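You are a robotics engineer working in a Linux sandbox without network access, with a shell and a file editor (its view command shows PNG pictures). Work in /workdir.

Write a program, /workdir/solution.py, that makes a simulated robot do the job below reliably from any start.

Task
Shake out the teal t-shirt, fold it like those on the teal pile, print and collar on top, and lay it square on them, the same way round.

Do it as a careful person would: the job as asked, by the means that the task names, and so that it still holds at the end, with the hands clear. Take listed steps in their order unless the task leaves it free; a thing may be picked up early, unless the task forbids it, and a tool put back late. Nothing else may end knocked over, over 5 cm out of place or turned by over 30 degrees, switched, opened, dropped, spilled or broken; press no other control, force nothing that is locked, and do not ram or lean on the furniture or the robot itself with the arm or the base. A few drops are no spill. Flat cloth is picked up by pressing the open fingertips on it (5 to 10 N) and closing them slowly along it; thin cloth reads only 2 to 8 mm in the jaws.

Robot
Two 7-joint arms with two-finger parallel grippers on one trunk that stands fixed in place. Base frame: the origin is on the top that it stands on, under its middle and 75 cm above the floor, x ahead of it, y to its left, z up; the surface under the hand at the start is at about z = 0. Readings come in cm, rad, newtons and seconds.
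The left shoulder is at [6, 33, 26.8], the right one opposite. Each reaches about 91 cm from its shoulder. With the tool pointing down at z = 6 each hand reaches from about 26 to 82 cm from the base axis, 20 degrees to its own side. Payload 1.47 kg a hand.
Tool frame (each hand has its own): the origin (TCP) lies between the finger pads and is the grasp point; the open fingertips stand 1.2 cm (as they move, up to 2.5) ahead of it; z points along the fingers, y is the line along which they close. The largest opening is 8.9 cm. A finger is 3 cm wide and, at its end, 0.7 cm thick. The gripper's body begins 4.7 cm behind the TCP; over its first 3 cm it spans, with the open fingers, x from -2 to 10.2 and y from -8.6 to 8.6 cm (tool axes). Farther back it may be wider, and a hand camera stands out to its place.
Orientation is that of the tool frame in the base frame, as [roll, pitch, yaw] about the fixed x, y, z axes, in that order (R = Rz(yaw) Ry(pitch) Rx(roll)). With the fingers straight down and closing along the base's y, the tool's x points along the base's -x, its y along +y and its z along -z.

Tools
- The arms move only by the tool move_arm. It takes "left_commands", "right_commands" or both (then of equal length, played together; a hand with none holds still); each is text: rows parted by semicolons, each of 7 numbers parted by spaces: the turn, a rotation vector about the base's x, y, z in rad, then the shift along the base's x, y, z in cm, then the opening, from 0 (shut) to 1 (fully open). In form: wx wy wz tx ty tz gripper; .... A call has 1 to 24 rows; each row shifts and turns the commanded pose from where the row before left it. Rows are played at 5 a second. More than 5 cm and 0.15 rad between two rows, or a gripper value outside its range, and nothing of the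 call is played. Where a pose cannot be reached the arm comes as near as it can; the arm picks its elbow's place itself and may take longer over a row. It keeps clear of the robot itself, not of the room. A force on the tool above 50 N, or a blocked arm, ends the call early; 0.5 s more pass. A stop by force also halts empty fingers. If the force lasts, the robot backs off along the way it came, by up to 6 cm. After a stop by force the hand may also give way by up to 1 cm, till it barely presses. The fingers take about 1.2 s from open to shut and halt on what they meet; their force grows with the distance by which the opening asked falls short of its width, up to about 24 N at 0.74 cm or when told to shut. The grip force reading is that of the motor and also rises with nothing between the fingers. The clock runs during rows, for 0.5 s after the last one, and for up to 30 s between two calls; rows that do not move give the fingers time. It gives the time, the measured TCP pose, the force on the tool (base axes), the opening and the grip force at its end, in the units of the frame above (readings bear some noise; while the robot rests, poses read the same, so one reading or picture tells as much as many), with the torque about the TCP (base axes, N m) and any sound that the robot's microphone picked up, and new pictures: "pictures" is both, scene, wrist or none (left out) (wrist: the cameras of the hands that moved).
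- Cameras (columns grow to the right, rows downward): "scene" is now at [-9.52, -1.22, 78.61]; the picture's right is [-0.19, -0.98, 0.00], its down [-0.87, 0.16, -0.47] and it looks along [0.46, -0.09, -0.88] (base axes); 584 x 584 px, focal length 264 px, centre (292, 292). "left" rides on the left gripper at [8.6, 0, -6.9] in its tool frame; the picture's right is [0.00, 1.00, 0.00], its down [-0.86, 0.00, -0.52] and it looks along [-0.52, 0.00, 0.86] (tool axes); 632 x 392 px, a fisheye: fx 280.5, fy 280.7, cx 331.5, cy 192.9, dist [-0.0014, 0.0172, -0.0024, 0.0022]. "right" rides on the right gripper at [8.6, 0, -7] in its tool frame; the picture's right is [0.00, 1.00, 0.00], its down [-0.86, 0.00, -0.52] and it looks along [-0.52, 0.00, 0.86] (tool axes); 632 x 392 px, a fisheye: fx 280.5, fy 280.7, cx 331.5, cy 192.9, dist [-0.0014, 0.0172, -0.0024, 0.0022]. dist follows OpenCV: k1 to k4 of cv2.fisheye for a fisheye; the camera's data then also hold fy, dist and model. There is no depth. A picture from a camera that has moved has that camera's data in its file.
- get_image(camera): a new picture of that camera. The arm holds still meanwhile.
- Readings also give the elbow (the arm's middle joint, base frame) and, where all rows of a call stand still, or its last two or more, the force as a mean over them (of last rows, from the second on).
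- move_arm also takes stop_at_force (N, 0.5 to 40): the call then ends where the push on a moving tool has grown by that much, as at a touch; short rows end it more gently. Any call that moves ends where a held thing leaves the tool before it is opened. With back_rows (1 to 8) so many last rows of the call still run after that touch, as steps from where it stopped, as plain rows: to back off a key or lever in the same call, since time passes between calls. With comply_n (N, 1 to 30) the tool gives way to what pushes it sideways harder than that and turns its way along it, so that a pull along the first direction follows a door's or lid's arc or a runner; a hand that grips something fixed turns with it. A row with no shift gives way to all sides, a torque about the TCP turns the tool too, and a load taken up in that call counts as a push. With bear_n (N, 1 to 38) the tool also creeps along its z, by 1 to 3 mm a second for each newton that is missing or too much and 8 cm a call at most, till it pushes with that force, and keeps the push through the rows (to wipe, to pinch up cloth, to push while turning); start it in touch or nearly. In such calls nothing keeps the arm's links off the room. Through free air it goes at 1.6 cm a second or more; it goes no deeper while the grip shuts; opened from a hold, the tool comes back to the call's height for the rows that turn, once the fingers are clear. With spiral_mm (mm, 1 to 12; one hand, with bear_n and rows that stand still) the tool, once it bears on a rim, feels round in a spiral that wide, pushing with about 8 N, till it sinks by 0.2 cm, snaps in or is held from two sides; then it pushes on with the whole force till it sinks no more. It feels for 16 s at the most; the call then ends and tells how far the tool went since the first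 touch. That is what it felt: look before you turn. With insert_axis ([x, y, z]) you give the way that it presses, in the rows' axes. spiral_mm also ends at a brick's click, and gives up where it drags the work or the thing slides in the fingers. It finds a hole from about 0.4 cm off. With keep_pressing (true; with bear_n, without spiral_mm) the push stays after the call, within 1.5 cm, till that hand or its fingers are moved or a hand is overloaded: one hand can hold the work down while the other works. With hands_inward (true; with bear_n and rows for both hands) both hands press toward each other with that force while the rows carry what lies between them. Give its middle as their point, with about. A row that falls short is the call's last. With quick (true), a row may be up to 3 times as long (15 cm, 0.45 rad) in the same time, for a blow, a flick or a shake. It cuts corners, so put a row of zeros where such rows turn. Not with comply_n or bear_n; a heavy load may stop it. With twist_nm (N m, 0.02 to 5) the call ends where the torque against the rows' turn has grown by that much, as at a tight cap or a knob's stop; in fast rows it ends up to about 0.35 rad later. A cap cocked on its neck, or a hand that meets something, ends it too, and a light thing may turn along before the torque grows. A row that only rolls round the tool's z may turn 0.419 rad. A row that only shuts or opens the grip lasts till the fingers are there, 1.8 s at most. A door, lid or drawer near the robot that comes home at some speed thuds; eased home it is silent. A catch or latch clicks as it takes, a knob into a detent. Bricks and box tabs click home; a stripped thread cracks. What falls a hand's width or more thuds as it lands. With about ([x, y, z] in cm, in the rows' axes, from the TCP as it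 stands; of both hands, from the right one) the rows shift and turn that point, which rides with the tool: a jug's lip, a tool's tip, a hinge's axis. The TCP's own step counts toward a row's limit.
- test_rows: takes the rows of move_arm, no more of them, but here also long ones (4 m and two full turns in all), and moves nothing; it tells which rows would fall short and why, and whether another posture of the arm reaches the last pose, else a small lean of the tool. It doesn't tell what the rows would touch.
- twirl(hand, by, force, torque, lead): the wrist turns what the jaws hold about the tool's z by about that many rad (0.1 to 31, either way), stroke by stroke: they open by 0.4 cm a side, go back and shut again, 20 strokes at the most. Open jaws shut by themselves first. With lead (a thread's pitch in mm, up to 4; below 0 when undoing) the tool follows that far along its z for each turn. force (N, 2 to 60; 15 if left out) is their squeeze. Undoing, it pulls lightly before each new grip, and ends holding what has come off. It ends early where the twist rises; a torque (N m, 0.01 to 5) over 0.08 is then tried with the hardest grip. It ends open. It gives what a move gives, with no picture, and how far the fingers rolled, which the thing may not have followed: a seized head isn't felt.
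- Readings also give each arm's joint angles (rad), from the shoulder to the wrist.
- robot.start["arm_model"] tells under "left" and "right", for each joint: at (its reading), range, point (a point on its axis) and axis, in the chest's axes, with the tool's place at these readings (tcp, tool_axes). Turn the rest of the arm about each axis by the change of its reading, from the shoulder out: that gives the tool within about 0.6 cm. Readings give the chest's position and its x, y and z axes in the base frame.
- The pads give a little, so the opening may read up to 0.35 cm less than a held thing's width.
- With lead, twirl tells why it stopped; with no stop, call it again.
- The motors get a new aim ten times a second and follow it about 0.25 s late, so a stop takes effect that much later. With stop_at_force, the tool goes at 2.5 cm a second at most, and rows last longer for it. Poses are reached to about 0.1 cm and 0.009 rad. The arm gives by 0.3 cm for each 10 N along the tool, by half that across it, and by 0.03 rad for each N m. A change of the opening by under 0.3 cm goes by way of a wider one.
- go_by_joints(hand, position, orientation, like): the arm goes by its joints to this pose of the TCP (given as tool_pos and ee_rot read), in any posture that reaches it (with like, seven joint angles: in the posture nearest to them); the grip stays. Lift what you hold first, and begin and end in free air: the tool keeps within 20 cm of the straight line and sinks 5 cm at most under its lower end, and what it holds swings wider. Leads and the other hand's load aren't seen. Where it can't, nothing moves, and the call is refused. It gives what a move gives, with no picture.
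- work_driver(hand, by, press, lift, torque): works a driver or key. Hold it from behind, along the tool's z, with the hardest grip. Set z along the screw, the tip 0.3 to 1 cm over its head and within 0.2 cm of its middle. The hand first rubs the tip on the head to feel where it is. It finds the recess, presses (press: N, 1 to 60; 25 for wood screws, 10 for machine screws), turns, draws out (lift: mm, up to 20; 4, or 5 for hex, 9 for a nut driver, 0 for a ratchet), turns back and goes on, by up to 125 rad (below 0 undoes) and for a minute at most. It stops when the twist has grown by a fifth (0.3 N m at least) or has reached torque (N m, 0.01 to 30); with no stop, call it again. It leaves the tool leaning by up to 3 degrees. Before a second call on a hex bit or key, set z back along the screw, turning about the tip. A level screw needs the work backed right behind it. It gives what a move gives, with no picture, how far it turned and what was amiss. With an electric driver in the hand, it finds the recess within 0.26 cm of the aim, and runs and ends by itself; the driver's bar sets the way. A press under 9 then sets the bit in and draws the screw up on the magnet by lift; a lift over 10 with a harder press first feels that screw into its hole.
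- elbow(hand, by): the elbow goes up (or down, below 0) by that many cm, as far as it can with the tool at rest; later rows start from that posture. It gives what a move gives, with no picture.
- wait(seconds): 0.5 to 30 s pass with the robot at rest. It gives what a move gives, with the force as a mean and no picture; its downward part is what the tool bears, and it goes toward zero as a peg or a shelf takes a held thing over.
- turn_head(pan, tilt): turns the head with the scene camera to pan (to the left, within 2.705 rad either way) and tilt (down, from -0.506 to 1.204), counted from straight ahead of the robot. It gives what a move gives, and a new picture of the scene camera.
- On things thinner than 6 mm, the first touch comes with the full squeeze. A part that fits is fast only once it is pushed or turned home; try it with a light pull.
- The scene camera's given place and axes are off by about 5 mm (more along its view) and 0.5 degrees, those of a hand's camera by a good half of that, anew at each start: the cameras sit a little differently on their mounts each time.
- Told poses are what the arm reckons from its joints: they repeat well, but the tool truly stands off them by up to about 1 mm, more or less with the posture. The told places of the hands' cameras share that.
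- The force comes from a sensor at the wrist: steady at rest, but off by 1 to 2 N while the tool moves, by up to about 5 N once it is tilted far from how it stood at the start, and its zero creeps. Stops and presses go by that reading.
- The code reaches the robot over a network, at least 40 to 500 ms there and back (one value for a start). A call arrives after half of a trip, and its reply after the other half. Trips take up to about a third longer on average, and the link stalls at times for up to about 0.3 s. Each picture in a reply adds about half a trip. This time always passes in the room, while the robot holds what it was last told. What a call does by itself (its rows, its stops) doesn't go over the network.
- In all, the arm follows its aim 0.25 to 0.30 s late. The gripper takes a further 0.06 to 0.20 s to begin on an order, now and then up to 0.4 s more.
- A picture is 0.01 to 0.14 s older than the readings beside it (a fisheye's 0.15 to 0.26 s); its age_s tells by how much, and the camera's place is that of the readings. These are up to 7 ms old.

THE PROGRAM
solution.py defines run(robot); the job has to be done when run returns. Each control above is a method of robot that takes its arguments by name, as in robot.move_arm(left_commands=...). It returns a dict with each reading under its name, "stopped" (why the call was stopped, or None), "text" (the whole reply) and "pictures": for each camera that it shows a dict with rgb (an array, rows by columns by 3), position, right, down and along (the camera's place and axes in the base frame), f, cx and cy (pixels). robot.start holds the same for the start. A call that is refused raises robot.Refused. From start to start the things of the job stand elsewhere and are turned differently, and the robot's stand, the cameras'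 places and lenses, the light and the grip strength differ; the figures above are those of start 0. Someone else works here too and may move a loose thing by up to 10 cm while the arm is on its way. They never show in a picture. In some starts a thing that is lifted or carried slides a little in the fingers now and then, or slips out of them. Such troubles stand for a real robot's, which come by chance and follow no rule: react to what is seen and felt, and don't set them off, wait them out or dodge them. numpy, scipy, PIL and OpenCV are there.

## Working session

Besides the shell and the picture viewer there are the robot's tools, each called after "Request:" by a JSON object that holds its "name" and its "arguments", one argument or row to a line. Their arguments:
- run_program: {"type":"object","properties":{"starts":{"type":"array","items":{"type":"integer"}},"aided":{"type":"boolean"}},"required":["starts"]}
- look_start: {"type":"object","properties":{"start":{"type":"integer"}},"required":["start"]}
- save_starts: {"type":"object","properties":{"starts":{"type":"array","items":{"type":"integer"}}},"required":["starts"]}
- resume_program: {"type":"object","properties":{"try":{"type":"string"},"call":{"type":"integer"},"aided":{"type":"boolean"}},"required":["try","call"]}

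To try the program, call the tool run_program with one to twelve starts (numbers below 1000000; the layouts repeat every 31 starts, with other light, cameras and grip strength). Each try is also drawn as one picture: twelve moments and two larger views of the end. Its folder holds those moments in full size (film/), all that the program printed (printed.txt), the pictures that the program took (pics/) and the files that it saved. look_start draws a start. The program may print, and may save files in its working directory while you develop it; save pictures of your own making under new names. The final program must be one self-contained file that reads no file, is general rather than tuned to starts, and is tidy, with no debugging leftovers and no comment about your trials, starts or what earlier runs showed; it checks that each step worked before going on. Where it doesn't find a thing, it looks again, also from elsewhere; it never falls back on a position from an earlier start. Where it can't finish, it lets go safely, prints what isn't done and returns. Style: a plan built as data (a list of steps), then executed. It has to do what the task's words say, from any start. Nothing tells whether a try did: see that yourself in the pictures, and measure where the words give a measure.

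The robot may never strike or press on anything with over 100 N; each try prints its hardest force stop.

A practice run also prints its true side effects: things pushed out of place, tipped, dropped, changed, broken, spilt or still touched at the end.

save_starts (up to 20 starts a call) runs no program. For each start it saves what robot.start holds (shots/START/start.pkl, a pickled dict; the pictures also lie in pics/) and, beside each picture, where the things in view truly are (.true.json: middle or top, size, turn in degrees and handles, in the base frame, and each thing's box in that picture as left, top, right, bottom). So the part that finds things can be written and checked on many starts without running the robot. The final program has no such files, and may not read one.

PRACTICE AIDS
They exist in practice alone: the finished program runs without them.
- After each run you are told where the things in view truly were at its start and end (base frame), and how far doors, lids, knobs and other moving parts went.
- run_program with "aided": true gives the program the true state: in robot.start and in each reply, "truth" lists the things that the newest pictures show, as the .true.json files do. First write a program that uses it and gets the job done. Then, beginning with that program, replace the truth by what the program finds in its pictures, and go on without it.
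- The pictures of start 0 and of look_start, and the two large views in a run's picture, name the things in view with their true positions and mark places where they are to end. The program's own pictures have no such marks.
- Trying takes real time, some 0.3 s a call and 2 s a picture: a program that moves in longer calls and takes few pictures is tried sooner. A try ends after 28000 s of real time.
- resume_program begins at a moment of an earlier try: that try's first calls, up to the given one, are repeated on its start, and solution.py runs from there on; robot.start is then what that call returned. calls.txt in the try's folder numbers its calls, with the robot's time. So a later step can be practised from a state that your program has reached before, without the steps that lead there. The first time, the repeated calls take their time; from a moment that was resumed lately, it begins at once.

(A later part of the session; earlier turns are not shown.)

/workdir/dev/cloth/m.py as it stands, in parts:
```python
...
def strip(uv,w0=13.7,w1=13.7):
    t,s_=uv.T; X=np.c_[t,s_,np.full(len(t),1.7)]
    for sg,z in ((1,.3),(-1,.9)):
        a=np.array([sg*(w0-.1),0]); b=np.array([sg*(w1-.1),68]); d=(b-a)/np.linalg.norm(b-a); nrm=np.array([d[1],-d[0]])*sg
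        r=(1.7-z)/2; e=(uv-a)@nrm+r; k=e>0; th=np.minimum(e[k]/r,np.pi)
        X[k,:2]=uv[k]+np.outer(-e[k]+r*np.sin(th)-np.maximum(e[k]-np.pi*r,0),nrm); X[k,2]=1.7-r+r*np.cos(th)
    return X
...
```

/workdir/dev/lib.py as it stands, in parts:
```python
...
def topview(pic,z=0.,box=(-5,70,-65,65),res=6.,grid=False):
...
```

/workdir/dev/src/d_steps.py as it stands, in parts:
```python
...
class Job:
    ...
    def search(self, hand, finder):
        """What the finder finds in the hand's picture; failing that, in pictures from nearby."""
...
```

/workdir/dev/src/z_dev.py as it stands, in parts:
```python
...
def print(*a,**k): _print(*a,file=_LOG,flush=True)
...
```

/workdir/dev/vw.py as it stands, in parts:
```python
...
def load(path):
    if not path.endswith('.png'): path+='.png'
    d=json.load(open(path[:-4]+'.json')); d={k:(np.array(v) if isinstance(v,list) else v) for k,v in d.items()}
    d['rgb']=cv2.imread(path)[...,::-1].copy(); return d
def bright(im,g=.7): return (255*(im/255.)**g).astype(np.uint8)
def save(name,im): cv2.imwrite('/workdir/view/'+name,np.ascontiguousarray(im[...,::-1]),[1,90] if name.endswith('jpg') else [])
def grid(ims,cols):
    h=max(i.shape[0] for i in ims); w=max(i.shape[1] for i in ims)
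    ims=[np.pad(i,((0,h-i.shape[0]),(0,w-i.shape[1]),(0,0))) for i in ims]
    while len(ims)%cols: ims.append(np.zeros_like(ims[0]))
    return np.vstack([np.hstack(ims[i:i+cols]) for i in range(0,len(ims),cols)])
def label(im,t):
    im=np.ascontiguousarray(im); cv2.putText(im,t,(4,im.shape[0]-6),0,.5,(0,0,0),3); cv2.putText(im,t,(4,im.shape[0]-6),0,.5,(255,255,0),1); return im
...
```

View /workdir/view/v.jpg

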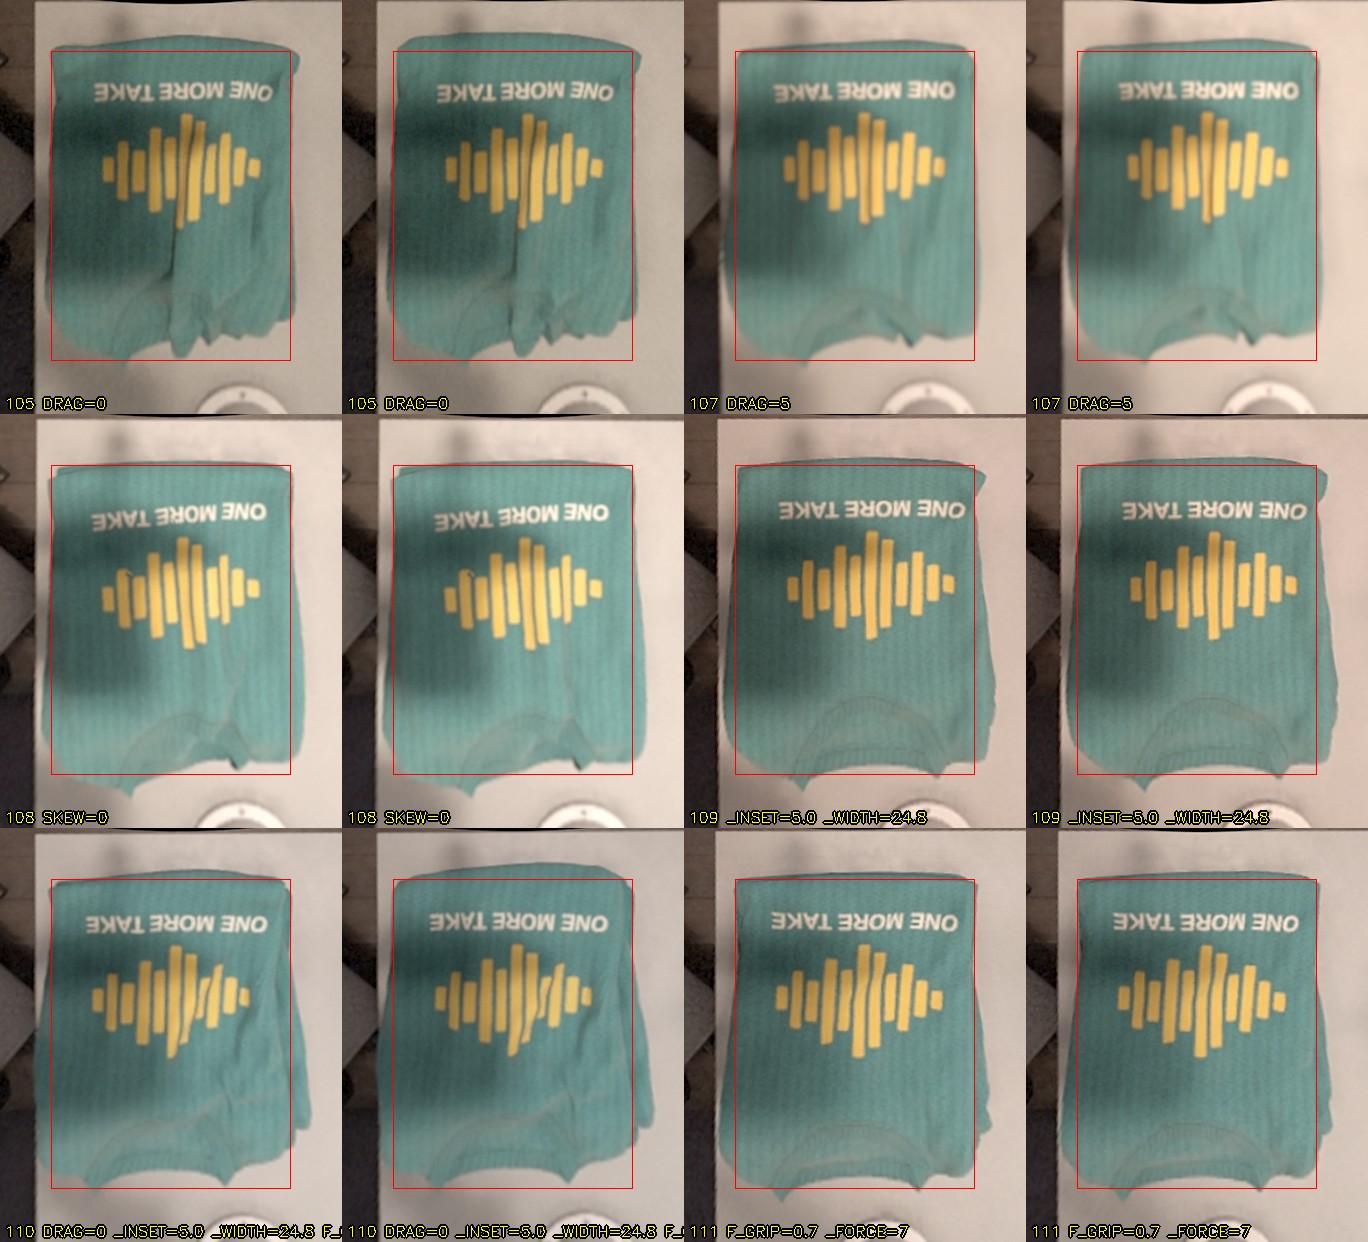

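```bash
cd /workdir; for s in 114 112; do echo == $s; grep -v truth runs/016_start$s/log.txt | grep -v " look " | sed -E 's/ e\[[^]]*\]//g; s/ q7 [-0-9.]+//g' | cut -c1-170 | sed -n '5,52p'; done
```

```text
== 114
neck [ 26.5 -32.2]
#6 [10.9/29] take_by_side : l[29.3 10.   3.4] w4.00 F[0.5 0.2 0.2] r[ 45.2 -29.5   3.3] w3.95 F[ 0.1 -0.5  0.1] 
#9 [17.8/215] take_by_side pinch: l[29.6  9.9  2.8] w0.33 F[-1.3 -0.1  6.8] r[ 45.5 -29.5   2.7] w0.53 F[0.3 0.4 6. ] 
#10 [22.2/328] shake_out : l[67.9 13.9 51.6] w0.20 F[-0.1 -0.7 -0.9] r[ 67.9 -43.5  51.6] w0.47 F[-2.1  1.   0. ] 
#11 [24.7/379] shake_out : l[68.  13.8 41. ] w0.20 F[-0.9 -0.2  2.5] r[ 67.9 -43.6  41. ] w0.47 F[-3.   1.3  3. ] 
#12 [29.1/491] spread : l[21.6 13.8  4.2] w0.20 F[0.3 0.1 0.7] r[ 25.  -43.6   4.2] w0.45 F[ 2.7 -0.3 -0.8] 
#13 [30.5/512] spread : l[21.6 13.8  4.9] w4.00 F[-0.1 -0.4  0.1] r[ 25.  -43.6   5. ] w3.95 F[ 2.2 -0.2 -1. ] 
#14 [31.6/522] spread : l[24.7 13.8 11.1] w4.00 F[0.  0.  0.9] r[ 28.  -43.6  11. ] w3.95 F[ 2.2 -0.6 -0.8] 
#15 [33.7/525] take_by_fold_line : l[44.  11.1 29.9] w4.00 F[ 0.1 -0.3 -0.2] r[ 44.  -40.8  37.1] w3.95 F[ 0.2 -0.1  0.3] 
neck [ 38.4 -50. ]
#18 [36.8/536] take_by_fold_line : l[57.3 11.4  3.4] w4.00 F[-0.2 -0.2  0.4] r[ 51.4 -44.7   3.4] w3.95 F[-0.1 -0.6  0. ] 
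#21 [43.8/656] take_by_fold_line pinch: l[57.4 11.5  2.8] w0.53 F[-0.6  0.6  7.1] r[ 51.6 -44.8   2.7] w0.53 F[0.  0.2 7.1] 
#22 [47.2/725] ? : l[49.3 14.5 53.6] w0.25 F[-0.1  0.1 -0.4] r[ 49.4 -44.   53.6] w0.45 F[-1.1  0.7 -0.2] 
#23 [48.6/753] ? : l[49.5 14.4 53.9] w4.05 F[-0.4  0.2  0.1] r[ 49.3 -44.1  53.5] w0.45 F[-1.2  0.1 -0.4] 
Could not fold its sides under: induced.
#24 [49.5/766] back_off : l[49.5 14.4 54. ] w4.05 F[-0.1  0.2  0.1] r[ 49.4 -44.   53.5] w0.45 F[-1.1  0.3 -0.5] 
#25 [51.8/798] back_off : l[46.  37.1 34. ] w8.88 F[ 0.2 -0.3  0.1] r[ 49.4 -44.   53.5] w0.45 F[-0.9  0.5 -0.6] 
#26 [56.5/868] back_off : l[46.  37.1 34. ] w8.88 F[-0.1 -0.1  0.2] r[ 43.8 -13.4  62.6] w0.28 F[-1.1  0.1  0.8] 
#27 [62.1/972] back_off : l[46.  37.1 34. ] w8.88 F[-0.1  0.   0. ] r[ 47.  -74.9   4.9] w0.28 F[0.1 0.2 0.2] 
#28 [63.5/995] back_off : l[46.  37.1 34. ] w8.88 F[-0.1  0.   0. ] r[ 47.  -74.8   5. ] w3.95 F[ 0.4 -0.4  0.3] 
#29 [65.6/1009] back_off : l[46.  37.1 34. ] w8.88 F[-0.2  0.1  0.3] r[ 47.  -74.9  16.9] w3.95 F[ 0.2 -0.2  0.2] 
#30 [67.2/1011] back_off : l[46.  37.1 34. ] w8.88 F[0.1 0.1 0.2] r[ 47.  -74.9  17.1] w3.95 F[ 0.3 -0.3  0. ] 
#31 [68.1/1013] back_off : l[45.9 37.2 34. ] w8.88 F[ 0.  -0.2  0. ] r[ 47.  -74.9  16.9] w3.95 F[0.4 0.  0.2] 
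#32 [71.3/1018] draw_out : l[46.1 37.1 34. ] w8.88 F[-0.2  0.1  0. ] r[ 48.  -30.9  40. ] w8.88 F[ 0.4  0.3 -0.2] 
#34 [75.1/1024] take_by_ends : l[46.1 37.1 34. ] w8.88 F[-0.1  0.5  0.1] r[ 46.3 -79.   23.9] w4.05 F[-0.5 -0.3 -0.7] 
#36 [78.5/1030] take_by_ends : l[ 54.1 -11.5  24. ] w4.00 F[0.4 0.4 0.3] r[ 46.4 -78.9  24. ] w4.05 F[ 0.  -0.3  0.1] 
#38 [80.7/1042] take_by_ends : l[ 49.  -12.8   3.5] w4.00 F[-0.1  0.1  0.5] r[ 46.9 -76.4   3.5] w4.05 F[ 0.2 -0.1  0.3] 
#39 [87.0/1193] take_by_ends pinch: l[ 49.1 -12.9   2.8] w0.47 F[-0.3  0.6  6.8] r[ 47.1 -76.3   2.8] w0.68 F[1.3 0.4 6.8] 
#40 [92.4/1294] lay_open : l[67.9 22.3 51.6] w0.35 F[-0.7 -0.6 -0.2] r[ 67.8 -41.3  51.5] w0.65 F[-2.3  1.5  0.8] 
#41 [95.0/1341] lay_open : l[68.  22.1 40.9] w0.35 F[-1.  -0.1  2. ] r[ 67.9 -41.6  40.8] w0.65 F[-3.2  0.8  2.8] 
#42 [98.3/1400] lay_open : l[26.  22.1 52.2] w0.33 F[-0.4 -0.5 -0.6] r[ 26.  -41.4  52.2] w0.53 F[ 1.5  0.5 -1.5] 
#43 [103.0/1465] lay_open : l[64.  22.2 13.9] w0.33 F[-0.7 -0.5 -0.9] r[ 64.  -41.4  13.9] w0.53 F[ 0.5  0.4 -0.6] 
#44 [104.5/1480] lay_open : l[64.  22.1 14. ] w0.33 F[-0.2 -0.3 -0.3] r[ 54.  -41.6   6.1] w0.53 F[1.1 0.3 0. ] 
#45 [105.9/1501] lay_open : l[64.  22.1 14. ] w0.33 F[ 0.2 -0.4 -1.1] r[ 54.  -41.5   6. ] w4.05 F[ 0.3 -0.1  0. ] 
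#46 [106.8/1527] take_by_shoulder : l[64.  22.2 14. ] w0.00 F[-0.1  0.1 -0.3] r[ 54.2 -41.6   6.2] w4.05 F[1.  0.4 0.8] STOP stopped in row 1 (left hand): the held thing 
Could not take it by a shoulder again: the left hand is empty.
#47 [108.2/1536] back_off : l[64.  22.1 14. ] w4.00 F[ 0.1  0.1 -0.2] r[ 53.8 -41.5   9.8] w4.05 F[ 0.3 -0.1 -0.1] 
#48 [109.0/1537] back_off : l[64.  22.1 14. ] w4.00 F[ 0.   0.  -0.1] r[ 54.  -41.5  14. ] w4.05 F[ 0.5 -0.3 -0.1] 
#49 [112.3/1542] draw_out : l[46.  37.1 34. ] w8.88 F[-0.1  0.2 -0.3] r[ 48.  -30.8  40. ] w8.88 F[ 0.3 -0.4 -0.7] 
#51 [113.8/1545] draw_out : l[46.  37.1 34. ] w8.88 F[-0.1  0.2  0. ] r[ 51.  -30.9  48. ] w8.88 F[ 0.6 -0.3 -0.2] 
#53 [117.4/1552] draw_out : l[46.  37.1 34. ] w8.88 F[-0.1  0.1 -0.2] r[ 54.1 -20.5  24. ] w4.00 F[ 0.2 -0.4  0.3] 
#55 [118.8/1554] draw_out : l[46.  37.1 34. ] w8.88 F[ 0.   0.2 -0.1] r[ 56.9 -20.7  31.9] w4.00 F[ 0.1 -0.3 -0.2] 
#57 [121.0/1557] draw_out : l[46.  37.1 34. ] w8.88 F[0.1 0.2 0.1] r[ 58.  -28.4  28.1] w4.00 F[ 0.2 -0.4 -0.3] 
#59 [123.5/1561] draw_out : l[46.  37.1 34. ] w8.88 F[-0.1  0.2 -0.1] r[ 58.  -12.7  28. ] w4.00 F[ 0.7  0.2 -0.1] 
#61 [126.0/1565] draw_out : l[46.  37.1 34. ] w8.88 F[-0.2  0.2 -0.1] r[ 54.  -20.5  24. ] w4.00 F[ 0.2 -0.2  0.1] 
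Could not draw it out to its length: no teal t-shirt in view.
#62 [126.9/1565] back_off : l[46.  37.1 34. ] w8.88 F[-0.2  0.  -0.2] r[ 54.  -20.6  24.1] w4.00 F[ 0.4 -0.2  0. ] 
#63 [127.8/1566] back_off : l[45.9 37.1 34. ] w8.88 F[-0.2  0.2 -0.1] r[ 54.  -20.6  24. ] w4.00 F[0.6 0.  0. ] 
== 112
neck [ 27.8 -24.2]
#6 [10.3/24] take_by_side : l[36.7 16.8  3.5] w3.96 F[0.1 0.1 0. ] r[ 46.4 -24.    3.4] w4.00 F[-0.1  0.1  0. ] 
#9 [16.8/204] take_by_side pinch: l[36.7 16.8  2.7] w0.24 F[-0.9 -0.2  6.6] r[ 46.6 -24.    2.7] w0.36 F[-0.9 -0.5  8.3] 
#10 [21.8/331] shake_out : l[67.8 19.4 51.7] w0.24 F[ 0.1 -0.5 -0.4] r[ 67.8 -38.   51.7] w0.36 F[-0.5  0.8 -0.6] 
#11 [24.4/387] shake_out : l[68.  19.3 39.7] w0.24 F[ 0.  -0.7 -1.8] r[ 68.  -38.1  39.8] w0.36 F[ 0.1  1.1 -1.6] 
#12 [26.6/434] ? : l[68.1 19.3 40.1] w4.05 F[-0.1  0.   0.2] r[ 68.  -38.1  40. ] w0.36 F[-0.2  0.4 -1.1] 
Could not spread it: induced.
#13 [27.4/445] back_off : l[67.9 19.3 40.1] w4.05 F[-0.1  0.   0. ] r[ 68.  -38.1  40. ] w0.36 F[-0.2  0.  -1.4] 
#14 [30.0/480] back_off : l[46.  42.6 33.9] w8.87 F[ 0.   0.1 -0.4] r[ 68.  -38.1  40. ] w0.36 F[ 0.1  0.2 -1.3] 
#15 [35.9/581] back_off : l[46.1 42.6 34. ] w8.87 F[0. 0. 0.] r[43.7 -1.6 68.3] w0.36 F[ 0.   0.2 -0.9] 
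#16 [41.1/717] back_off : l[46.1 42.6 34. ] w8.87 F[-0.3 -0.1 -0.1] r[ 46.9 -69.5   4.9] w0.32 F[-0.4  0.7 -0.1] 
#17 [42.5/742] back_off : l[46.1 42.6 34. ] w8.87 F[-0.2  0.  -0.1] r[ 47.  -69.3   5. ] w4.05 F[-0.1  0.  -0.2] 
#18 [44.6/747] back_off : l[46.1 42.6 34. ] w8.87 F[-0.1 -0.1 -0.1] r[ 47.  -69.4  16.9] w4.05 F[-0.3  0.  -0.1] 
#19 [45.4/748] back_off : l[46.  42.7 34. ] w8.87 F[ 0.1  0.1 -0.1] r[ 46.9 -69.4  17. ] w4.05 F[-0.2  0.2  0. ] 
#20 [46.2/749] back_off : l[46.1 42.6 34. ] w8.87 F[-0.1  0.1 -0.2] r[ 47.  -69.4  17. ] w4.05 F[-0.2  0.2 -0.2] 
#21 [49.4/755] draw_out : l[46.  42.7 34. ] w8.87 F[ 0.1  0.  -0.1] r[ 48.  -25.4  40. ] w8.84 F[ 0.4  0.1 -0.4] 
#23 [53.7/762] take_by_ends : l[46.  42.6 34. ] w8.87 F[-0.3 -0.1 -0.1] r[ 46.8 -69.7  24.1] w3.96 F[ 0.1  0.1 -0.2] 
#25 [57.5/767] take_by_ends : l[38.5 -1.7 23.9] w3.96 F[-0.1  0.1  0. ] r[ 46.8 -69.7  24.1] w3.96 F[-0.2  0.   0. ] 
#27 [60.3/794] take_by_ends : l[38.3 -2.1  3.5] w3.96 F[-0.3 -0.1  0.2] r[ 46.5 -67.8   3.4] w3.96 F[0.  0.3 0.2] 
#28 [66.5/942] take_by_ends pinch: l[38.4 -2.1  2.8] w0.44 F[ 0.5 -0.9  5. ] r[ 46.9 -67.9   2.9] w0.68 F[0.1 0.7 7.4] 
#29 [72.0/1062] lay_open : l[67.9 27.7 51.8] w0.44 F[-0.2 -0.6 -0.7] r[ 67.7 -38.5  51.5] w0.59 F[-0.7  1.1 -0.8] 
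#30 [74.6/1112] lay_open : l[68.  27.6 39.8] w0.44 F[-0.2 -0.8 -1.7] r[ 68.  -38.7  39.9] w0.59 F[ 0.1  0.7 -1.8] 
#31 [78.5/1180] lay_open : l[26.1 27.7 53.1] w0.41 F[-0.1 -0.8 -0.9] r[ 26.1 -38.6  53. ] w0.53 F[ 0.   0.7 -0.6] 
#32 [83.7/1260] lay_open : l[63.9 27.5 14.1] w0.41 F[ 0.  -0.4 -0.4] r[ 63.9 -38.5  14.2] w0.53 F[-0.2  0.6 -0.6] 
#33 [85.1/1282] lay_open : l[63.9 27.5 14.1] w0.41 F[-0.3 -0.6 -0.5] r[ 54.1 -38.7   6. ] w0.53 F[ 0.4  0.4 -0.1] 
#34 [86.5/1313] lay_open : l[63.9 27.5 14. ] w0.41 F[ 0.  -0.2 -2. ] r[ 54.  -38.5   6. ] w4.00 F[ 0.  -0.1 -0.2] 
#35 [90.3/1364] take_by_shoulder : l[63.9 27.5 14. ] w0.41 F[-0.1  0.1 -1.5] r[ 49.1 -19.4  38. ] w8.87 F[-0.2 -0.1 -0.5] 
#37 [94.8/1404] take_by_shoulder : l[63.9 27.5 14.1] w0.41 F[-0.1  0.1 -1.3] r[57.4 -1.5  3.5] w4.05 F[-0.2  0.2  0. ] 
#38 [96.8/1416] take_by_shoulder pinch: l[63.9 27.5 14.1] w0.41 F[-0.1  0.2 -1.3] r[57.3 -1.4  2.4] w0.00 F[-0.3  0.   2.3] 
Could not take it by a shoulder again: the right hand is empty.
#39 [98.2/1424] back_off : l[63.9 27.5 14.1] w0.41 F[ 0.   0.  -1.3] r[57.3 -1.4  2.4] w4.00 F[ 0.6 -0.7  2.5] 
#40 [102.0/1447] back_off : l[63.9 27.5 14.1] w0.41 F[-0.1  0.1 -1.5] r[ 45.9 -61.4  33.8] w8.84 F[-0.4  0.   0.1] 
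#41 [107.5/1501] back_off : l[43.2 -1.1 75. ] w0.41 F[-0.2  0.1 -1.4] r[ 45.9 -61.4  33.9] w8.84 F[-0.1  0.2  0.2] 
#42 [112.0/1544] back_off : l[44.  14.6  7.2] w0.41 F[-0.4  0.4  3.2] r[ 45.9 -61.4  33.9] w8.84 F[-0.1  0.3  0.2] 
#43 [113.4/1560] back_off : l[44.  14.6  7. ] w4.00 F[ 0.3 -0.4  2.2] r[ 45.9 -61.4  33.9] w8.84 F[0.  0.2 0.2] 
#44 [114.6/1571] back_off : l[43.9 14.7 18.8] w4.00 F[ 0.   0.  -0.1] r[ 45.9 -61.4  33.9] w8.84 F[0.4 0.5 0.1] 
#45 [115.4/1577] back_off : l[44.  14.6 19.1] w4.00 F[-0.2  0.  -0.1] r[ 46.  -61.4  34. ] w8.84 F[-0.1  0.4  0.3] 
#46 [116.2/1581] back_off : l[44.1 14.6 19. ] w4.00 F[ 0.   0.  -0.2] r[ 46.  -61.4  34.1] w8.84 F[-0.2  0.4  0.3] 
#47 [120.1/1586] draw_out : l[46.  42.5 34. ] w8.87 F[-0.1 -0.1 -0.3] r[ 48.1 -25.5  39.8] w8.84 F[-0.2  0.5  0.1] 
#49 [123.5/1590] draw_out : l[46.  42.5 34. ] w8.87 F[-0.1 -0.1 -0.2] r[49.3 -8.9 24. ] w4.00 F[0.  0.3 0.1] 
#51 [126.3/1604] draw_out : l[46.  42.5 34. ] w8.87 F[-0.1 -0.3  0. ] r[48.6 -8.   3.5] w4.00 F[0.  0.4 0.1] 
#52 [129.2/1634] draw_out pinch: l[46.  42.5 34. ] w8.87 F[-0.1 -0.1  0. ] r[48.8 -7.9  2.9] w0.56 F[-2.   0.   7.3] 
#53 [130.0/1644] draw_out : l[45.9 42.6 34. ] w8.87 F[ 0.  -0.1 -0.2] r[48.8 -7.9  2.9] w0.56 F[-1.9 -0.1  7.1] 
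#54 [132.6/1676] draw_out : l[46.  42.7 34. ] w8.87 F[-0.1  0.1 -0.1] r[48.8 -7.9  2.9] w0.56 F[-1.8  0.2  7.1] 
#55 [136.2/1718] draw_out : l[46.  42.7 34. ] w8.87 F[0.2 0.1 0.1] r[45.4  2.3 64. ] w0.53 F[ 0.2  0.4 -1.5] 
#56 [139.9/1749] draw_out : l[46.  42.7 34. ] w8.87 F[ 0.1 -0.2 -0.1] r[ 44.6 -23.4  48. ] w0.48 F[ 0.   0.3 -0.6] 
#57 [143.7/1781] draw_out : l[46.  42.7 34. ] w8.87 F[ 0.1 -0.2  0.1] r[ 47.  -69.4   4.8] w0.48 F[0.  0.7 0. ] 
#58 [145.1/1790] draw_out : l[46.  42.7 34. ] w8.87 F[-0.1 -0.1  0.1] r[ 47.  -69.4   5.1] w4.00 F[-0.2  0.3  0. ] 
```

View /workdir/runs/016_start116/film.png

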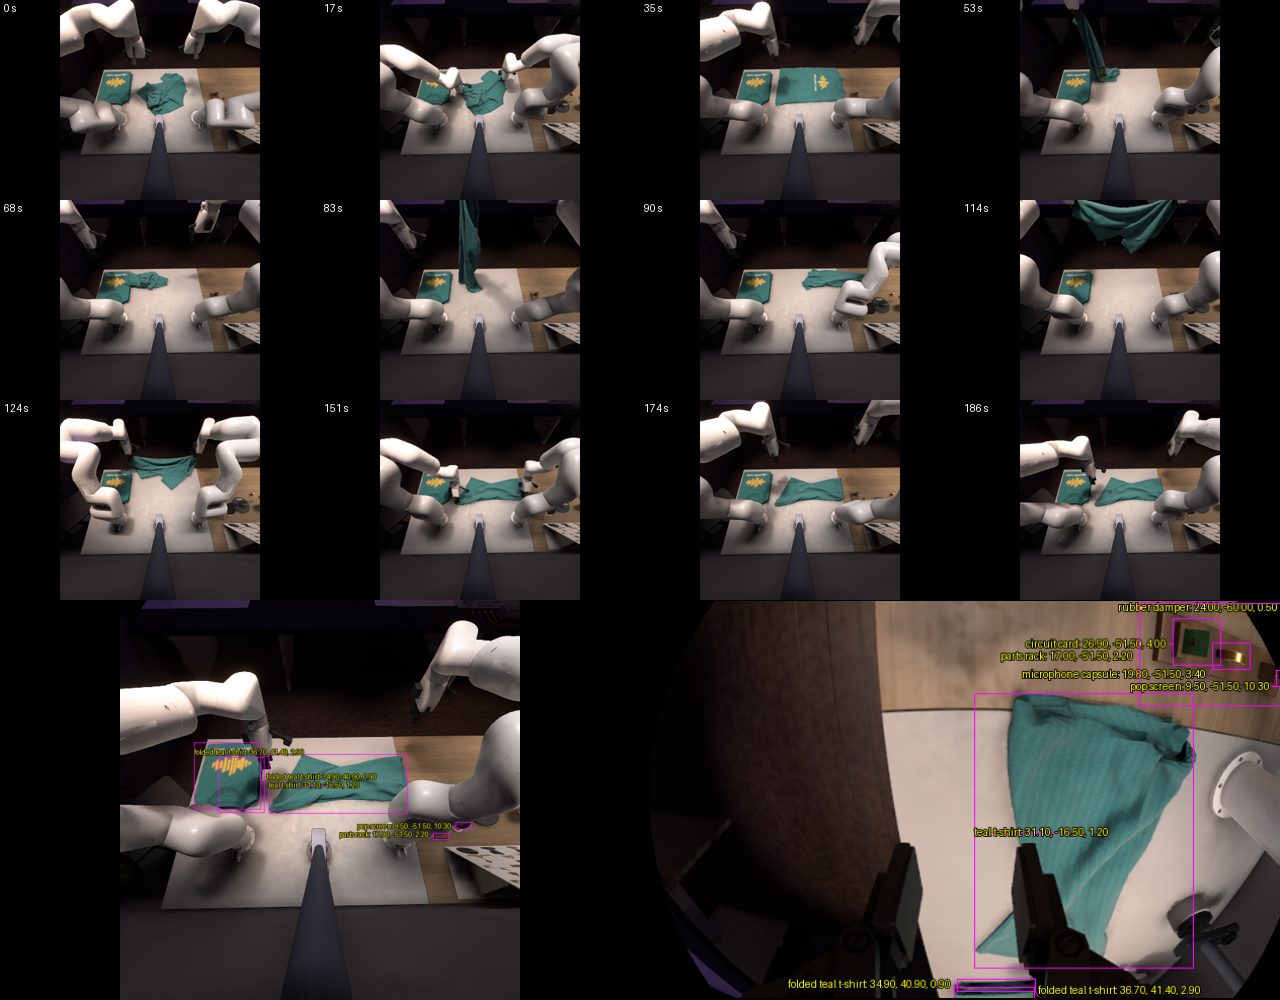

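```bash
cd /workdir; ls runs | tr '\n' ' '; echo; for d in runs/01[1-6]_start*; do [ -f $d/log.txt ] || continue; echo -n "$(basename $d) "; grep -E "^#.* w[0-9]" $d/log.txt | sed -E 's/^#[0-9]+ \[[^]]*\] ([a-z_?]+) ?([a-z_]*):.* l\[[^]]*\] w([0-9.]+).* r\[[^]]*\] w([0-9.]+).*/\1 \3 \4/' | awk '$2<1.2 && NF==3 {n++; if(n<=13){ if($1!=p) printf "| %s ", substr($1,length($1)-4); p=$1; printf "%s/%s ", substr($2,3), substr($3,3)}}'; echo; done; grep -v truth runs/013_start5/log.txt | sed -n 8,18p | cut -c1-250
```

```text
002_start1 004_start0 005_start0 006_start0 006_start2 007_start0 007_start2 008_start0 008_start13 008_start3 008_start9 009_start0 009_start13 009_start3 009_start9 010_start0 010_start13 010_start3 010_start9 011_start0 011_start1 011_start10 011_start11 011_start2 011_start3 011_start4 011_start5 011_start6 011_start7 011_start8 011_start9 012_start0 012_start9 013_start0 013_start1 013_start10 013_start11 013_start2 013_start3 013_start4 013_start5 013_start6 013_start7 013_start8 013_start9 016_start105 016_start106 016_start107 016_start108 016_start109 016_start110 016_start111 016_start112 016_start113 016_start114 016_start115 016_start116 
011_start0 
011_start1 
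011_start10 
011_start11 
011_start2 
011_start3 
011_start4 
011_start5 
011_start6 
011_start7 
011_start8 
011_start9 
012_start0 
012_start9 
013_start0 | _side 32/41 | e_out 20/41 20/41 | pread 20/41 | _line 43/36 | sides 41/36 41/36 41/36 | _line 76/69 | halve 71/64 71/64 | _pile 71/64 71/64 
013_start1 | _side 20/35 | e_out 20/35 20/35 | pread 20/35 | _line 41/43 | sides 41/43 35/41 35/41 | _line 75/75 | halve 72/72 72/72 | _pile 72/72 72/67 
013_start10 | _side 21/39 | e_out 21/36 21/36 | pread 21/36 | _line 39/44 | sides 36/39 31/39 31/39 | _line 73/88 | halve 68/81 68/81 | _pile 68/75 68/75 
013_start11 | _side 25/47 | e_out 25/44 25/44 | pread 25/40 | _line 36/36 | sides 32/36 32/36 32/36 | _line 72/68 | halve 68/68 68/68 | _pile 68/65 68/65 
013_start2 | _side 28/40 | e_out 20/40 20/40 | pread 20/36 | _line 44/36 | sides 40/36 36/36 36/36 | _line 76/80 | halve 72/80 72/80 | _pile 68/76 68/76 
013_start3 | _side 28/48 | e_out 24/44 24/44 | pread 24/40 | _line 40/40 | sides 40/40 40/36 40/36 | _line 80/84 | halve 76/80 | _pile 72/76 72/76 
013_start4 | _side 29/38 | e_out 26/38 26/35 | pread 29/35 | _line 32/35 | sides 32/35 32/35 32/35 | _line 80/77 | halve 70/70 70/70 | _pile 70/67 70/67 
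013_start5 | _side 15/36 | e_out 15/36 15/36 | pread 00/36 | k_off 00/36 
013_start6 | _side 24/35 | e_out 24/35 21/35 | pread 21/32 | _line 45/45 | sides 38/45 38/38 38/38 | _line 80/66 | halve 77/66 77/66 | _pile 77/66 77/63 
013_start7 | _side 28/53 | e_out 23/48 23/48 | pread 28/32 | _line 44/44 | sides 28/39 23/39 23/39 | _line 69/81 | halve 69/64 69/64 | _pile 64/64 64/64 
013_start8 | _side 28/52 | e_out 24/43 24/43 | pread 24/41 | _line 52/48 | sides 36/48 36/43 36/43 
013_start9 | _side 23/37 | e_out 23/37 23/37 | pread 23/37 | _line 39/37 | sides 37/37 28/37 28/37 
016_start105 | _side 32/48 | e_out 20/44 20/44 | pread 20/40 | _line 40/36 | sides 40/36 36/36 36/36 | _line 76/68 | halve 64/68 64/68 | _pile 64/64 64/64 
016_start106 | _side 29/40 | e_out 23/36 23/36 | pread 00/36 
016_start107 | _side 24/48 | e_out 24/48 24/48 | pread 24/45 | _line 48/40 | sides 24/35 24/35 24/35 | _line 72/67 | halve 67/64 67/64 | _pile 67/64 67/64 
016_start108 | _side 20/41 | e_out 20/41 20/37 | pread 20/37 | _line 48/37 | sides 44/37 44/37 44/37 | _line 71/65 | halve 65/65 65/65 | _pile 65/65 65/65 
016_start109 | _side 24/41 | e_out 24/36 24/36 | pread 24/32 | _line 52/41 | sides 41/36 41/36 41/36 | _line 76/69 | halve 71/69 71/69 | _pile 71/64 69/64 
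016_start110 | _side 31/35 | e_out 20/35 20/35 | pread 20/35 | _line 39/43 | sides 39/39 35/39 35/39 | _line 66/74 | halve 62/70 62/70 | _pile 62/66 59/66 
016_start111 | _side 32/48 | e_out 20/44 20/44 | pread 20/44 | _line 40/32 | sides 36/32 36/32 32/32 | _line 72/64 | halve 68/60 68/60 | _pile 64/60 68/60 
016_start112 | _side 24/36 | e_out 24/36 24/36 | _ends 44/68 | _open 44/59 44/59 41/53 41/53 41/53 41/00 | ulder 41/87 41/05 41/00 
016_start113 | _side 37/44 | e_out 22/41 18/41 | ? 18/00 | k_off 18/00 18/88 18/88 18/88 | _ends 59/63 | _open 52/48 48/48 44/44 44/44 
016_start114 | _side 33/53 | e_out 20/47 20/47 | pread 20/45 | _line 53/53 | ? 25/45 | _ends 47/68 | _open 35/65 35/65 33/53 33/53 33/53 33/05 
016_start115 
016_start116 | _side 23/48 | e_out 23/44 23/44 | pread 23/44 | _line 44/39 | ? 44/37 44/96 | k_off 44/96 44/88 44/88 39/88 | _ends 53/60 | _open 48/48 
#6 [10.8/31] take_by_side : l[31.9 14.3  3.4] w3.95 F[ 0.1 -0.2 -0.1] e[ 9 31 56] q7 -0.9 r[ 48.2 -24.9   3.4] w4.05 F[-0.2 -0.2 -0.2] e[ 18 -33  54] q7 1.7 
#7 take_by_side look left
#8 take_by_side look right
#9 [14.6/151] take_by_side pinch: l[32.  14.3  2.8] w0.15 F[ 0.3 -0.4  6.3] e[ 9 30 56] q7 -0.9 r[ 48.5 -24.9   2.7] w0.36 F[-0.3 -0.9  7.4] e[ 19 -33  54] q7 1.7 
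#10 [19.6/316] shake_out : l[67.8 18.5 51.7] w0.15 F[-1.7  0.8 -1.1] e[13 31 56] q7 -1.2 r[ 67.7 -39.5  51.6] w0.36 F[ 0.1  0.4 -0.8] e[ 11 -34  56] q7 1.4 
#11 [22.1/382] shake_out : l[68.  18.4 40.8] w0.15 F[-2.6  1.1  0.8] e[12 31 56] q7 -1.0 r[ 68.1 -39.6  40.8] w0.36 F[-0.7  0.4  1. ] e[ 11 -34  56] q7 1.3 
#12 [24.1/437] spread : l[66.6 18.7 22.3] w0.00 F[-0.8  0.3 -6.3] e[19 30 53] q7 -1.2 r[ 66.6 -39.5  22.3] w0.36 F[-0.3 -1.3 -6.5] e[ 18 -34  54] q7 1.4 STOP stopped in row 7 (left hand): the held thing left the tool; the commanded pose is now the me
Could not spread it: the left hand is empty.
#13 [27.9/552] back_off : l[36.3 18.4  7.6] w0.00 F[ 0.6 -0.5  0.4] e[12 31 56] q7 -1.3 r[ 36.3 -39.6   7.4] w0.36 F[ 1.7 -0.4 -0.3] e[ 11 -34  56] q7 1.4 
#14 [29.4/617] back_off : l[36.  18.3  6.9] w4.01 F[ 0.3 -0.6  0.5] e[13 31 56] q7 -1.3 r[ 36.  -39.5   7.1] w3.95 F[ 0.1 -0.3  0. ] e[ 11 -34  56] q7 1.5 
#15 [30.5/676] back_off : l[36.  18.5 14. ] w4.01 F[ 0.9 -0.4  0.2] e[ 8 32 56] q7 -1.3 r[ 36.  -39.6  14. ] w3.95 F[ 0.2 -0.5  0.1] e[  7 -33  57] q7 1.4 
```

```bash
cd /workdir; python3 - <<'P'
import re,glob,numpy as np
def parse(l):
    m=re.search(r'l\[([^\]]*)\] w([\d.]+) F\[([^\]]*)\].* r\[([^\]]*)\] w([\d.]+) F\[([^\]]*)\]',l)
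    f=lambda s:np.array([float(v) for v in s.split()])
    return f(m[1]),float(m[2]),f(m[3]),f(m[4]),float(m[5]),f(m[6])
for d in sorted(glob.glob('runs/01[36]_start*')):
    L=open(d+'/log.txt').read().split('\n')
    k=[i for i,l in enumerate(L) if 'take_by_fold_line pinch' in l]
    if not k: continue
    rows=[parse(l) for l in L[k[0]:] if l.startswith('#') and ' w' in l and 'look' not in l][:4]
    neck=[l for l in L[:k[0]] if l.startswith('neck')][-1]
    ny=float(neck.strip('neck []').split()[1])
    print(d[5:].ljust(13),'pinch',rows[0][0][:2],rows[0][3][:2],'span %.1f'%np.linalg.norm(rows[0][0]-rows[0][3]),'neck->hem %.1f'%(rows[0][0][1]+2.7-ny),*['%.2f/%.2f(%.1f %.1f)'%(r[1],r[4],np.linalg.norm(r[0]-r[3]),(r[5][1]-r[2][1])/2) for r in rows])
P
cd dev; python3 - <<'P'
from vw import *
ims=[]
for s in (105,106,107,113):
    d=f'/workdir/runs/016_start{s}'
    fs=sorted(glob.glob(d+'/pics/*_left.png'))
    p=load(fs[1]); ims.append(label(bright(topview(p,.4,box=(15,55,-8,32),res=9.),.6),str(s)))
for s in (105,107,108,109):
    d=f'/workdir/runs/016_start{s}'
    fs=sorted(glob.glob(d+'/pics/*_left.png'))
    p=load(fs[3]); ims.append(label(bright(topview(p,.4,box=(14,64,-12,28),res=9.),.6),str(s)))
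save('v.jpg',grid(ims,4))
P
```

```text
Traceback (most recent call last):
  File "<stdin>", line 11, in <module>
IndexError: list index out of range
```

View /workdir/view/v.jpg

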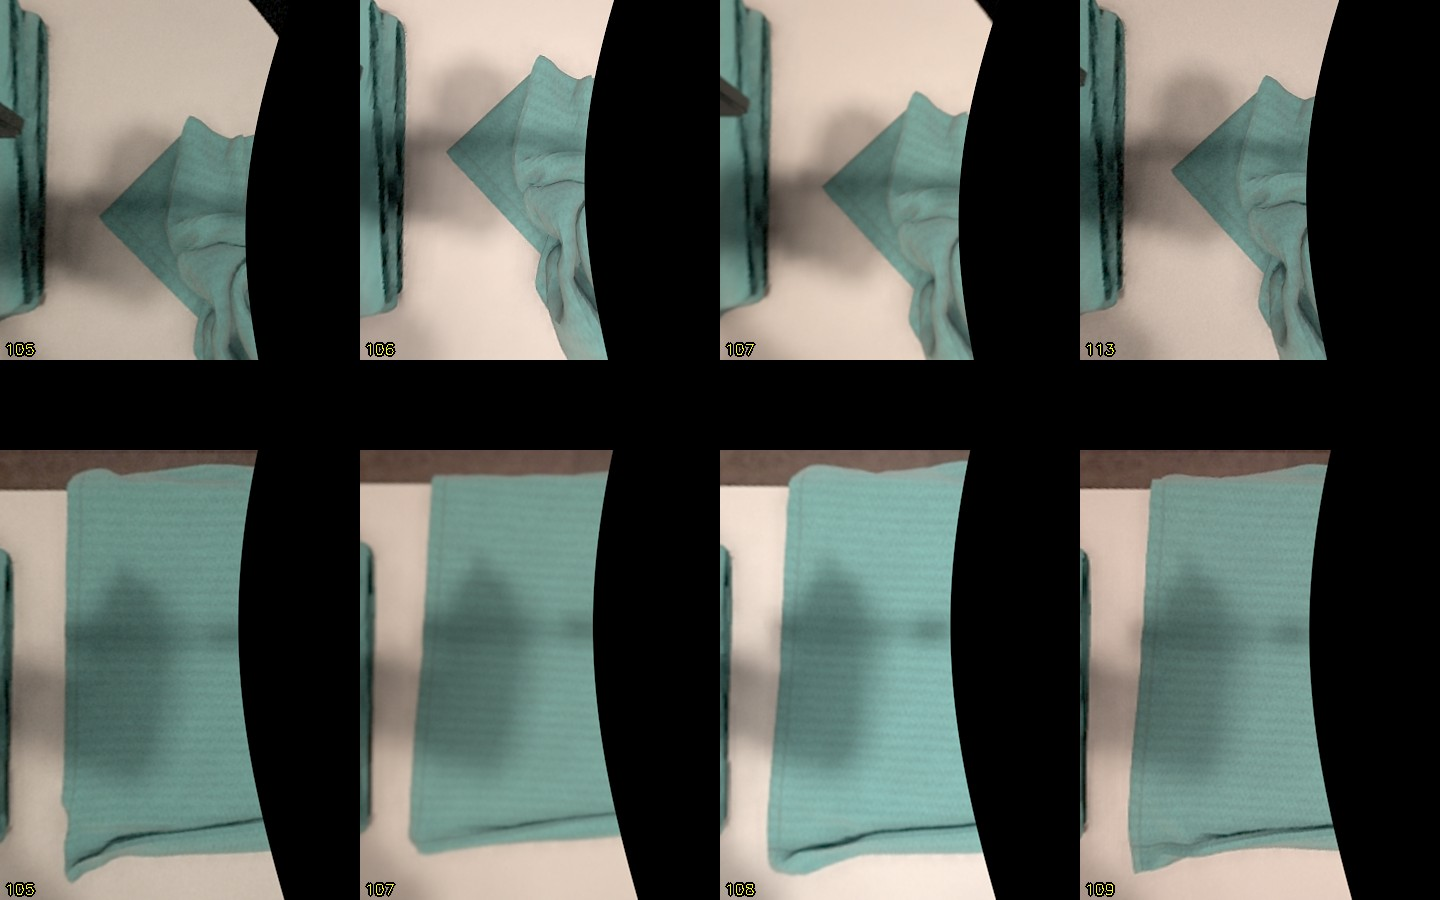

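```bash
cd /workdir; python3 - <<'P'
import re,glob,numpy as np
def parse(l):
    m=re.search(r'l\[([^\]]*)\] w([\d.]+) F\[([^\]]*)\].* r\[([^\]]*)\] w([\d.]+) F\[([^\]]*)\]',l)
    f=lambda s:np.array([float(v) for v in s.split()])
    return f(m[1]),float(m[2]),f(m[3]),f(m[4]),float(m[5]),f(m[6])
for d in sorted(glob.glob('runs/01[36]_start*')):
    L=open(d+'/log.txt').read().split('\n')
    k=[i for i,l in enumerate(L) if 'take_by_fold_line pinch' in l]
    if not k: continue
    rows=[parse(l) for l in L[k[0]:] if l.startswith('#') and ' w' in l and 'look' not in l][:4]
    neck=[l for l in L[:k[0]] if l.startswith('neck')]
    ny=float(neck[-1].strip('neck []').split()[1]) if neck else np.nan
    print(d[5:].ljust(13),'pinch',rows[0][0][:2],rows[0][3][:2],'span %.1f'%np.linalg.norm(rows[0][0]-rows[0][3]),'neck->hem %.1f'%(rows[0][0][1]+2.7-ny),*['%.2f/%.2f(%.1f %.1f)'%(r[1],r[4],np.linalg.norm(r[0]-r[3]),(r[5][1]-r[2][1])/2) for r in rows])
P
ls dev; for s in 105 107 108 109 110 111; do grep truth runs/016_start$s/log.txt | tail -1 | cut -c1-400; done
```

```text
013_start0    pinch [55.6 18.3] [ 50.4 -39.6] span 58.1 neck->hem nan 0.43/0.36(58.1 0.3) 0.41/0.36(60.2 1.0) 0.41/0.36(60.2 1.0) 0.41/0.36(60.3 0.8)
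013_start1    pinch [52.9 18. ] [ 49.3 -40.5] span 58.6 neck->hem nan 0.41/0.43(58.6 0.3) 0.41/0.43(60.7 1.4) 0.35/0.41(60.8 0.4) 0.35/0.41(60.9 -0.1)
013_start10   pinch [55.8 18.6] [ 49.4 -39.8] span 58.7 neck->hem nan 0.39/0.44(58.7 -0.2) 0.36/0.39(60.7 0.7) 0.31/0.39(60.8 1.0) 0.31/0.39(60.8 0.3)
013_start11   pinch [56.3  8.2] [ 50.1 -49.9] span 58.4 neck->hem nan 0.36/0.36(58.4 0.3) 0.32/0.36(60.6 0.7) 0.32/0.36(60.5 0.9) 0.32/0.36(60.6 0.8)
013_start2    pinch [56.  19.5] [ 48.4 -39.1] span 59.1 neck->hem nan 0.44/0.36(59.1 -0.4) 0.40/0.36(61.2 0.1) 0.36/0.36(61.2 1.1) 0.36/0.36(61.2 0.8)
013_start3    pinch [55.6 14.8] [ 49.9 -43.9] span 59.0 neck->hem nan 0.40/0.40(59.0 -0.1) 0.40/0.40(61.0 0.8) 0.40/0.36(61.2 1.0) 0.40/0.36(61.0 0.5)
013_start4    pinch [57.2  8.9] [ 49.9 -50.1] span 59.4 neck->hem nan 0.32/0.35(59.4 0.3) 0.32/0.35(61.6 0.6) 0.32/0.35(61.6 0.3) 0.32/0.35(61.5 0.2)
013_start6    pinch [56.5 17.1] [ 49.8 -41.8] span 59.3 neck->hem nan 0.45/0.45(59.3 0.1) 0.38/0.45(61.3 0.8) 0.38/0.38(61.3 1.0) 0.38/0.38(61.3 0.5)
013_start7    pinch [57.2 14.5] [ 50.1 -44.6] span 59.5 neck->hem nan 0.44/0.44(59.5 0.0) 0.28/0.39(61.7 1.2) 0.23/0.39(61.7 0.4) 0.23/0.39(61.6 0.0)
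013_start8    pinch [56.7  8.9] [ 51.2 -50.4] span 59.6 neck->hem nan 0.52/0.48(59.6 0.0) 0.36/0.48(61.7 1.2) 0.36/0.43(61.6 0.6) 0.36/0.43(61.9 0.4)
013_start9    pinch [54.5  8.6] [ 48.4 -50.3] span 59.2 neck->hem nan 0.39/0.37(59.2 0.3) 0.37/0.37(61.2 0.7) 0.28/0.37(61.4 0.9) 0.28/0.37(61.1 0.8)
016_start105  pinch [55.8 17.7] [ 51.8 -40.1] span 57.9 neck->hem 66.0 0.40/0.36(57.9 0.1) 0.40/0.36(60.1 1.0) 0.36/0.36(60.2 0.3) 0.36/0.36(59.9 0.1)
016_start107  pinch [57.6 17.2] [ 50.4 -40.5] span 58.1 neck->hem 65.1 0.48/0.40(58.1 0.0) 0.24/0.35(60.1 0.7) 0.24/0.35(60.1 0.7) 0.24/0.35(60.1 0.3)
016_start108  pinch [56.5 17.6] [ 50.4 -39.4] span 57.3 neck->hem 64.9 0.48/0.37(57.3 -0.1) 0.44/0.37(59.4 0.7) 0.44/0.37(59.4 0.6) 0.44/0.37(59.3 0.2)
016_start109  pinch [57.3 17.3] [ 49.5 -40. ] span 57.8 neck->hem 64.7 0.52/0.41(57.8 0.6) 0.41/0.36(59.8 0.4) 0.41/0.36(59.9 0.4) 0.41/0.36(59.9 -0.1)
016_start110  pinch [56.6 16.5] [ 48.5 -41.4] span 58.5 neck->hem 65.2 0.39/0.43(58.5 0.1) 0.39/0.39(60.5 0.6) 0.35/0.39(60.5 0.9) 0.35/0.39(60.4 0.6)
016_start111  pinch [57.1 12.2] [ 50.7 -44.8] span 57.4 neck->hem 64.9 0.40/0.32(57.4 -0.2) 0.36/0.32(59.7 0.2) 0.36/0.32(59.4 0.5) 0.32/0.32(59.7 -0.1)
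016_start114  pinch [57.4 11.5] [ 51.6 -44.8] span 56.6 neck->hem 64.2 0.53/0.53(56.6 -0.2) 0.25/0.45(58.5 0.3) 4.05/0.45(58.5 -0.1) 4.05/0.45(58.4 0.0)
016_start116  pinch [57.4 17.2] [ 50.9 -40.1] span 57.7 neck->hem 65.1 0.44/0.39(57.7 0.6) 0.44/0.37(59.8 0.8) 0.44/3.96(59.8 0.2) 0.44/3.96(59.9 0.2)
cloth
e1.py
e10.py
e2.py
e3.py
e4.py
e5.py
e6.py
e7.py
e8.py
e9.py
fake.py
fake2.py
fake3.py
head.py
kin.py
lib.py
mk.sh
mk2.sh
p1.py
sheet0.py
src
src_013
t.py
v1.py
v2.py
vis.py
vw.py
   truth {"centre": [39.1, 41.8, 5.5], "corners": [[54.0, 54.3, 6.4], [21.1, 53.3, 5.2], [22.0, 30.7, 4.9], [53.2, 27.8, 6.0]], "top_z": 8.8, "own_corners": [[26.2, 35.7, 4.1], [28.5, 45.9, 4.2], [30.4, 41.6, 4.4], [30.7, 46.8, 6.3]], "lies_open": 0.27, "neck": [20.4, 41.5, 5.0]}
   truth {"centre": [38.0, 41.9, 5.4], "corners": [[54.2, 29.7, 5.9], [53.6, 54.7, 4.7], [20.3, 52.7, 5.8], [22.1, 28.5, 5.4]], "top_z": 8.5, "own_corners": [[25.1, 35.3, 4.1], [24.8, 44.8, 5.2], [29.2, 41.1, 6.1], [29.8, 46.6, 5.5]], "lies_open": 0.28, "neck": [20.7, 40.6, 4.2]}
   truth {"centre": [37.3, 41.6, 5.3], "corners": [[53.6, 28.5, 5.6], [52.6, 55.4, 5.7], [21.5, 54.1, 6.1], [22.1, 27.4, 5.0]], "top_z": 8.1, "own_corners": [[23.6, 31.8, 4.1], [24.2, 44.8, 5.1], [26.1, 41.8, 6.1], [28.5, 42.3, 6.6]], "lies_open": 0.28, "neck": [19.4, 39.6, 4.1]}
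   truth {"centre": [38.0, 41.3, 5.2], "corners": [[53.1, 27.5, 5.5], [53.8, 54.5, 4.7], [20.0, 51.0, 5.8], [21.6, 27.1, 5.4]], "top_z": 8.9, "own_corners": [[22.6, 31.0, 4.1], [23.6, 45.9, 4.6], [28.7, 39.9, 4.7], [31.7, 47.9, 5.7]], "lies_open": 0.29, "neck": [19.5, 40.2, 4.1]}
   truth {"centre": [38.7, 42.4, 5.4], "corners": [[54.1, 30.0, 5.3], [53.2, 54.9, 5.3], [23.1, 56.4, 4.5], [23.0, 29.1, 4.6]], "top_z": 7.9, "own_corners": [[25.8, 32.5, 4.1], [26.0, 45.5, 4.6], [29.1, 42.5, 5.6], [29.6, 48.1, 6.9]], "lies_open": 0.29, "neck": [20.6, 43.5, 4.1]}
   truth {"centre": [37.9, 37.0, 5.4], "corners": [[53.4, 23.5, 6.3], [52.7, 49.7, 5.9], [20.8, 48.2, 5.5], [21.9, 24.1, 5.3]], "top_z": 7.9, "own_corners": [[24.6, 25.9, 5.3], [23.3, 40.1, 5.2], [29.8, 36.7, 5.6], [31.9, 44.2, 6.8]], "lies_open": 0.27, "neck": [20.2, 37.4, 4.1]}
```

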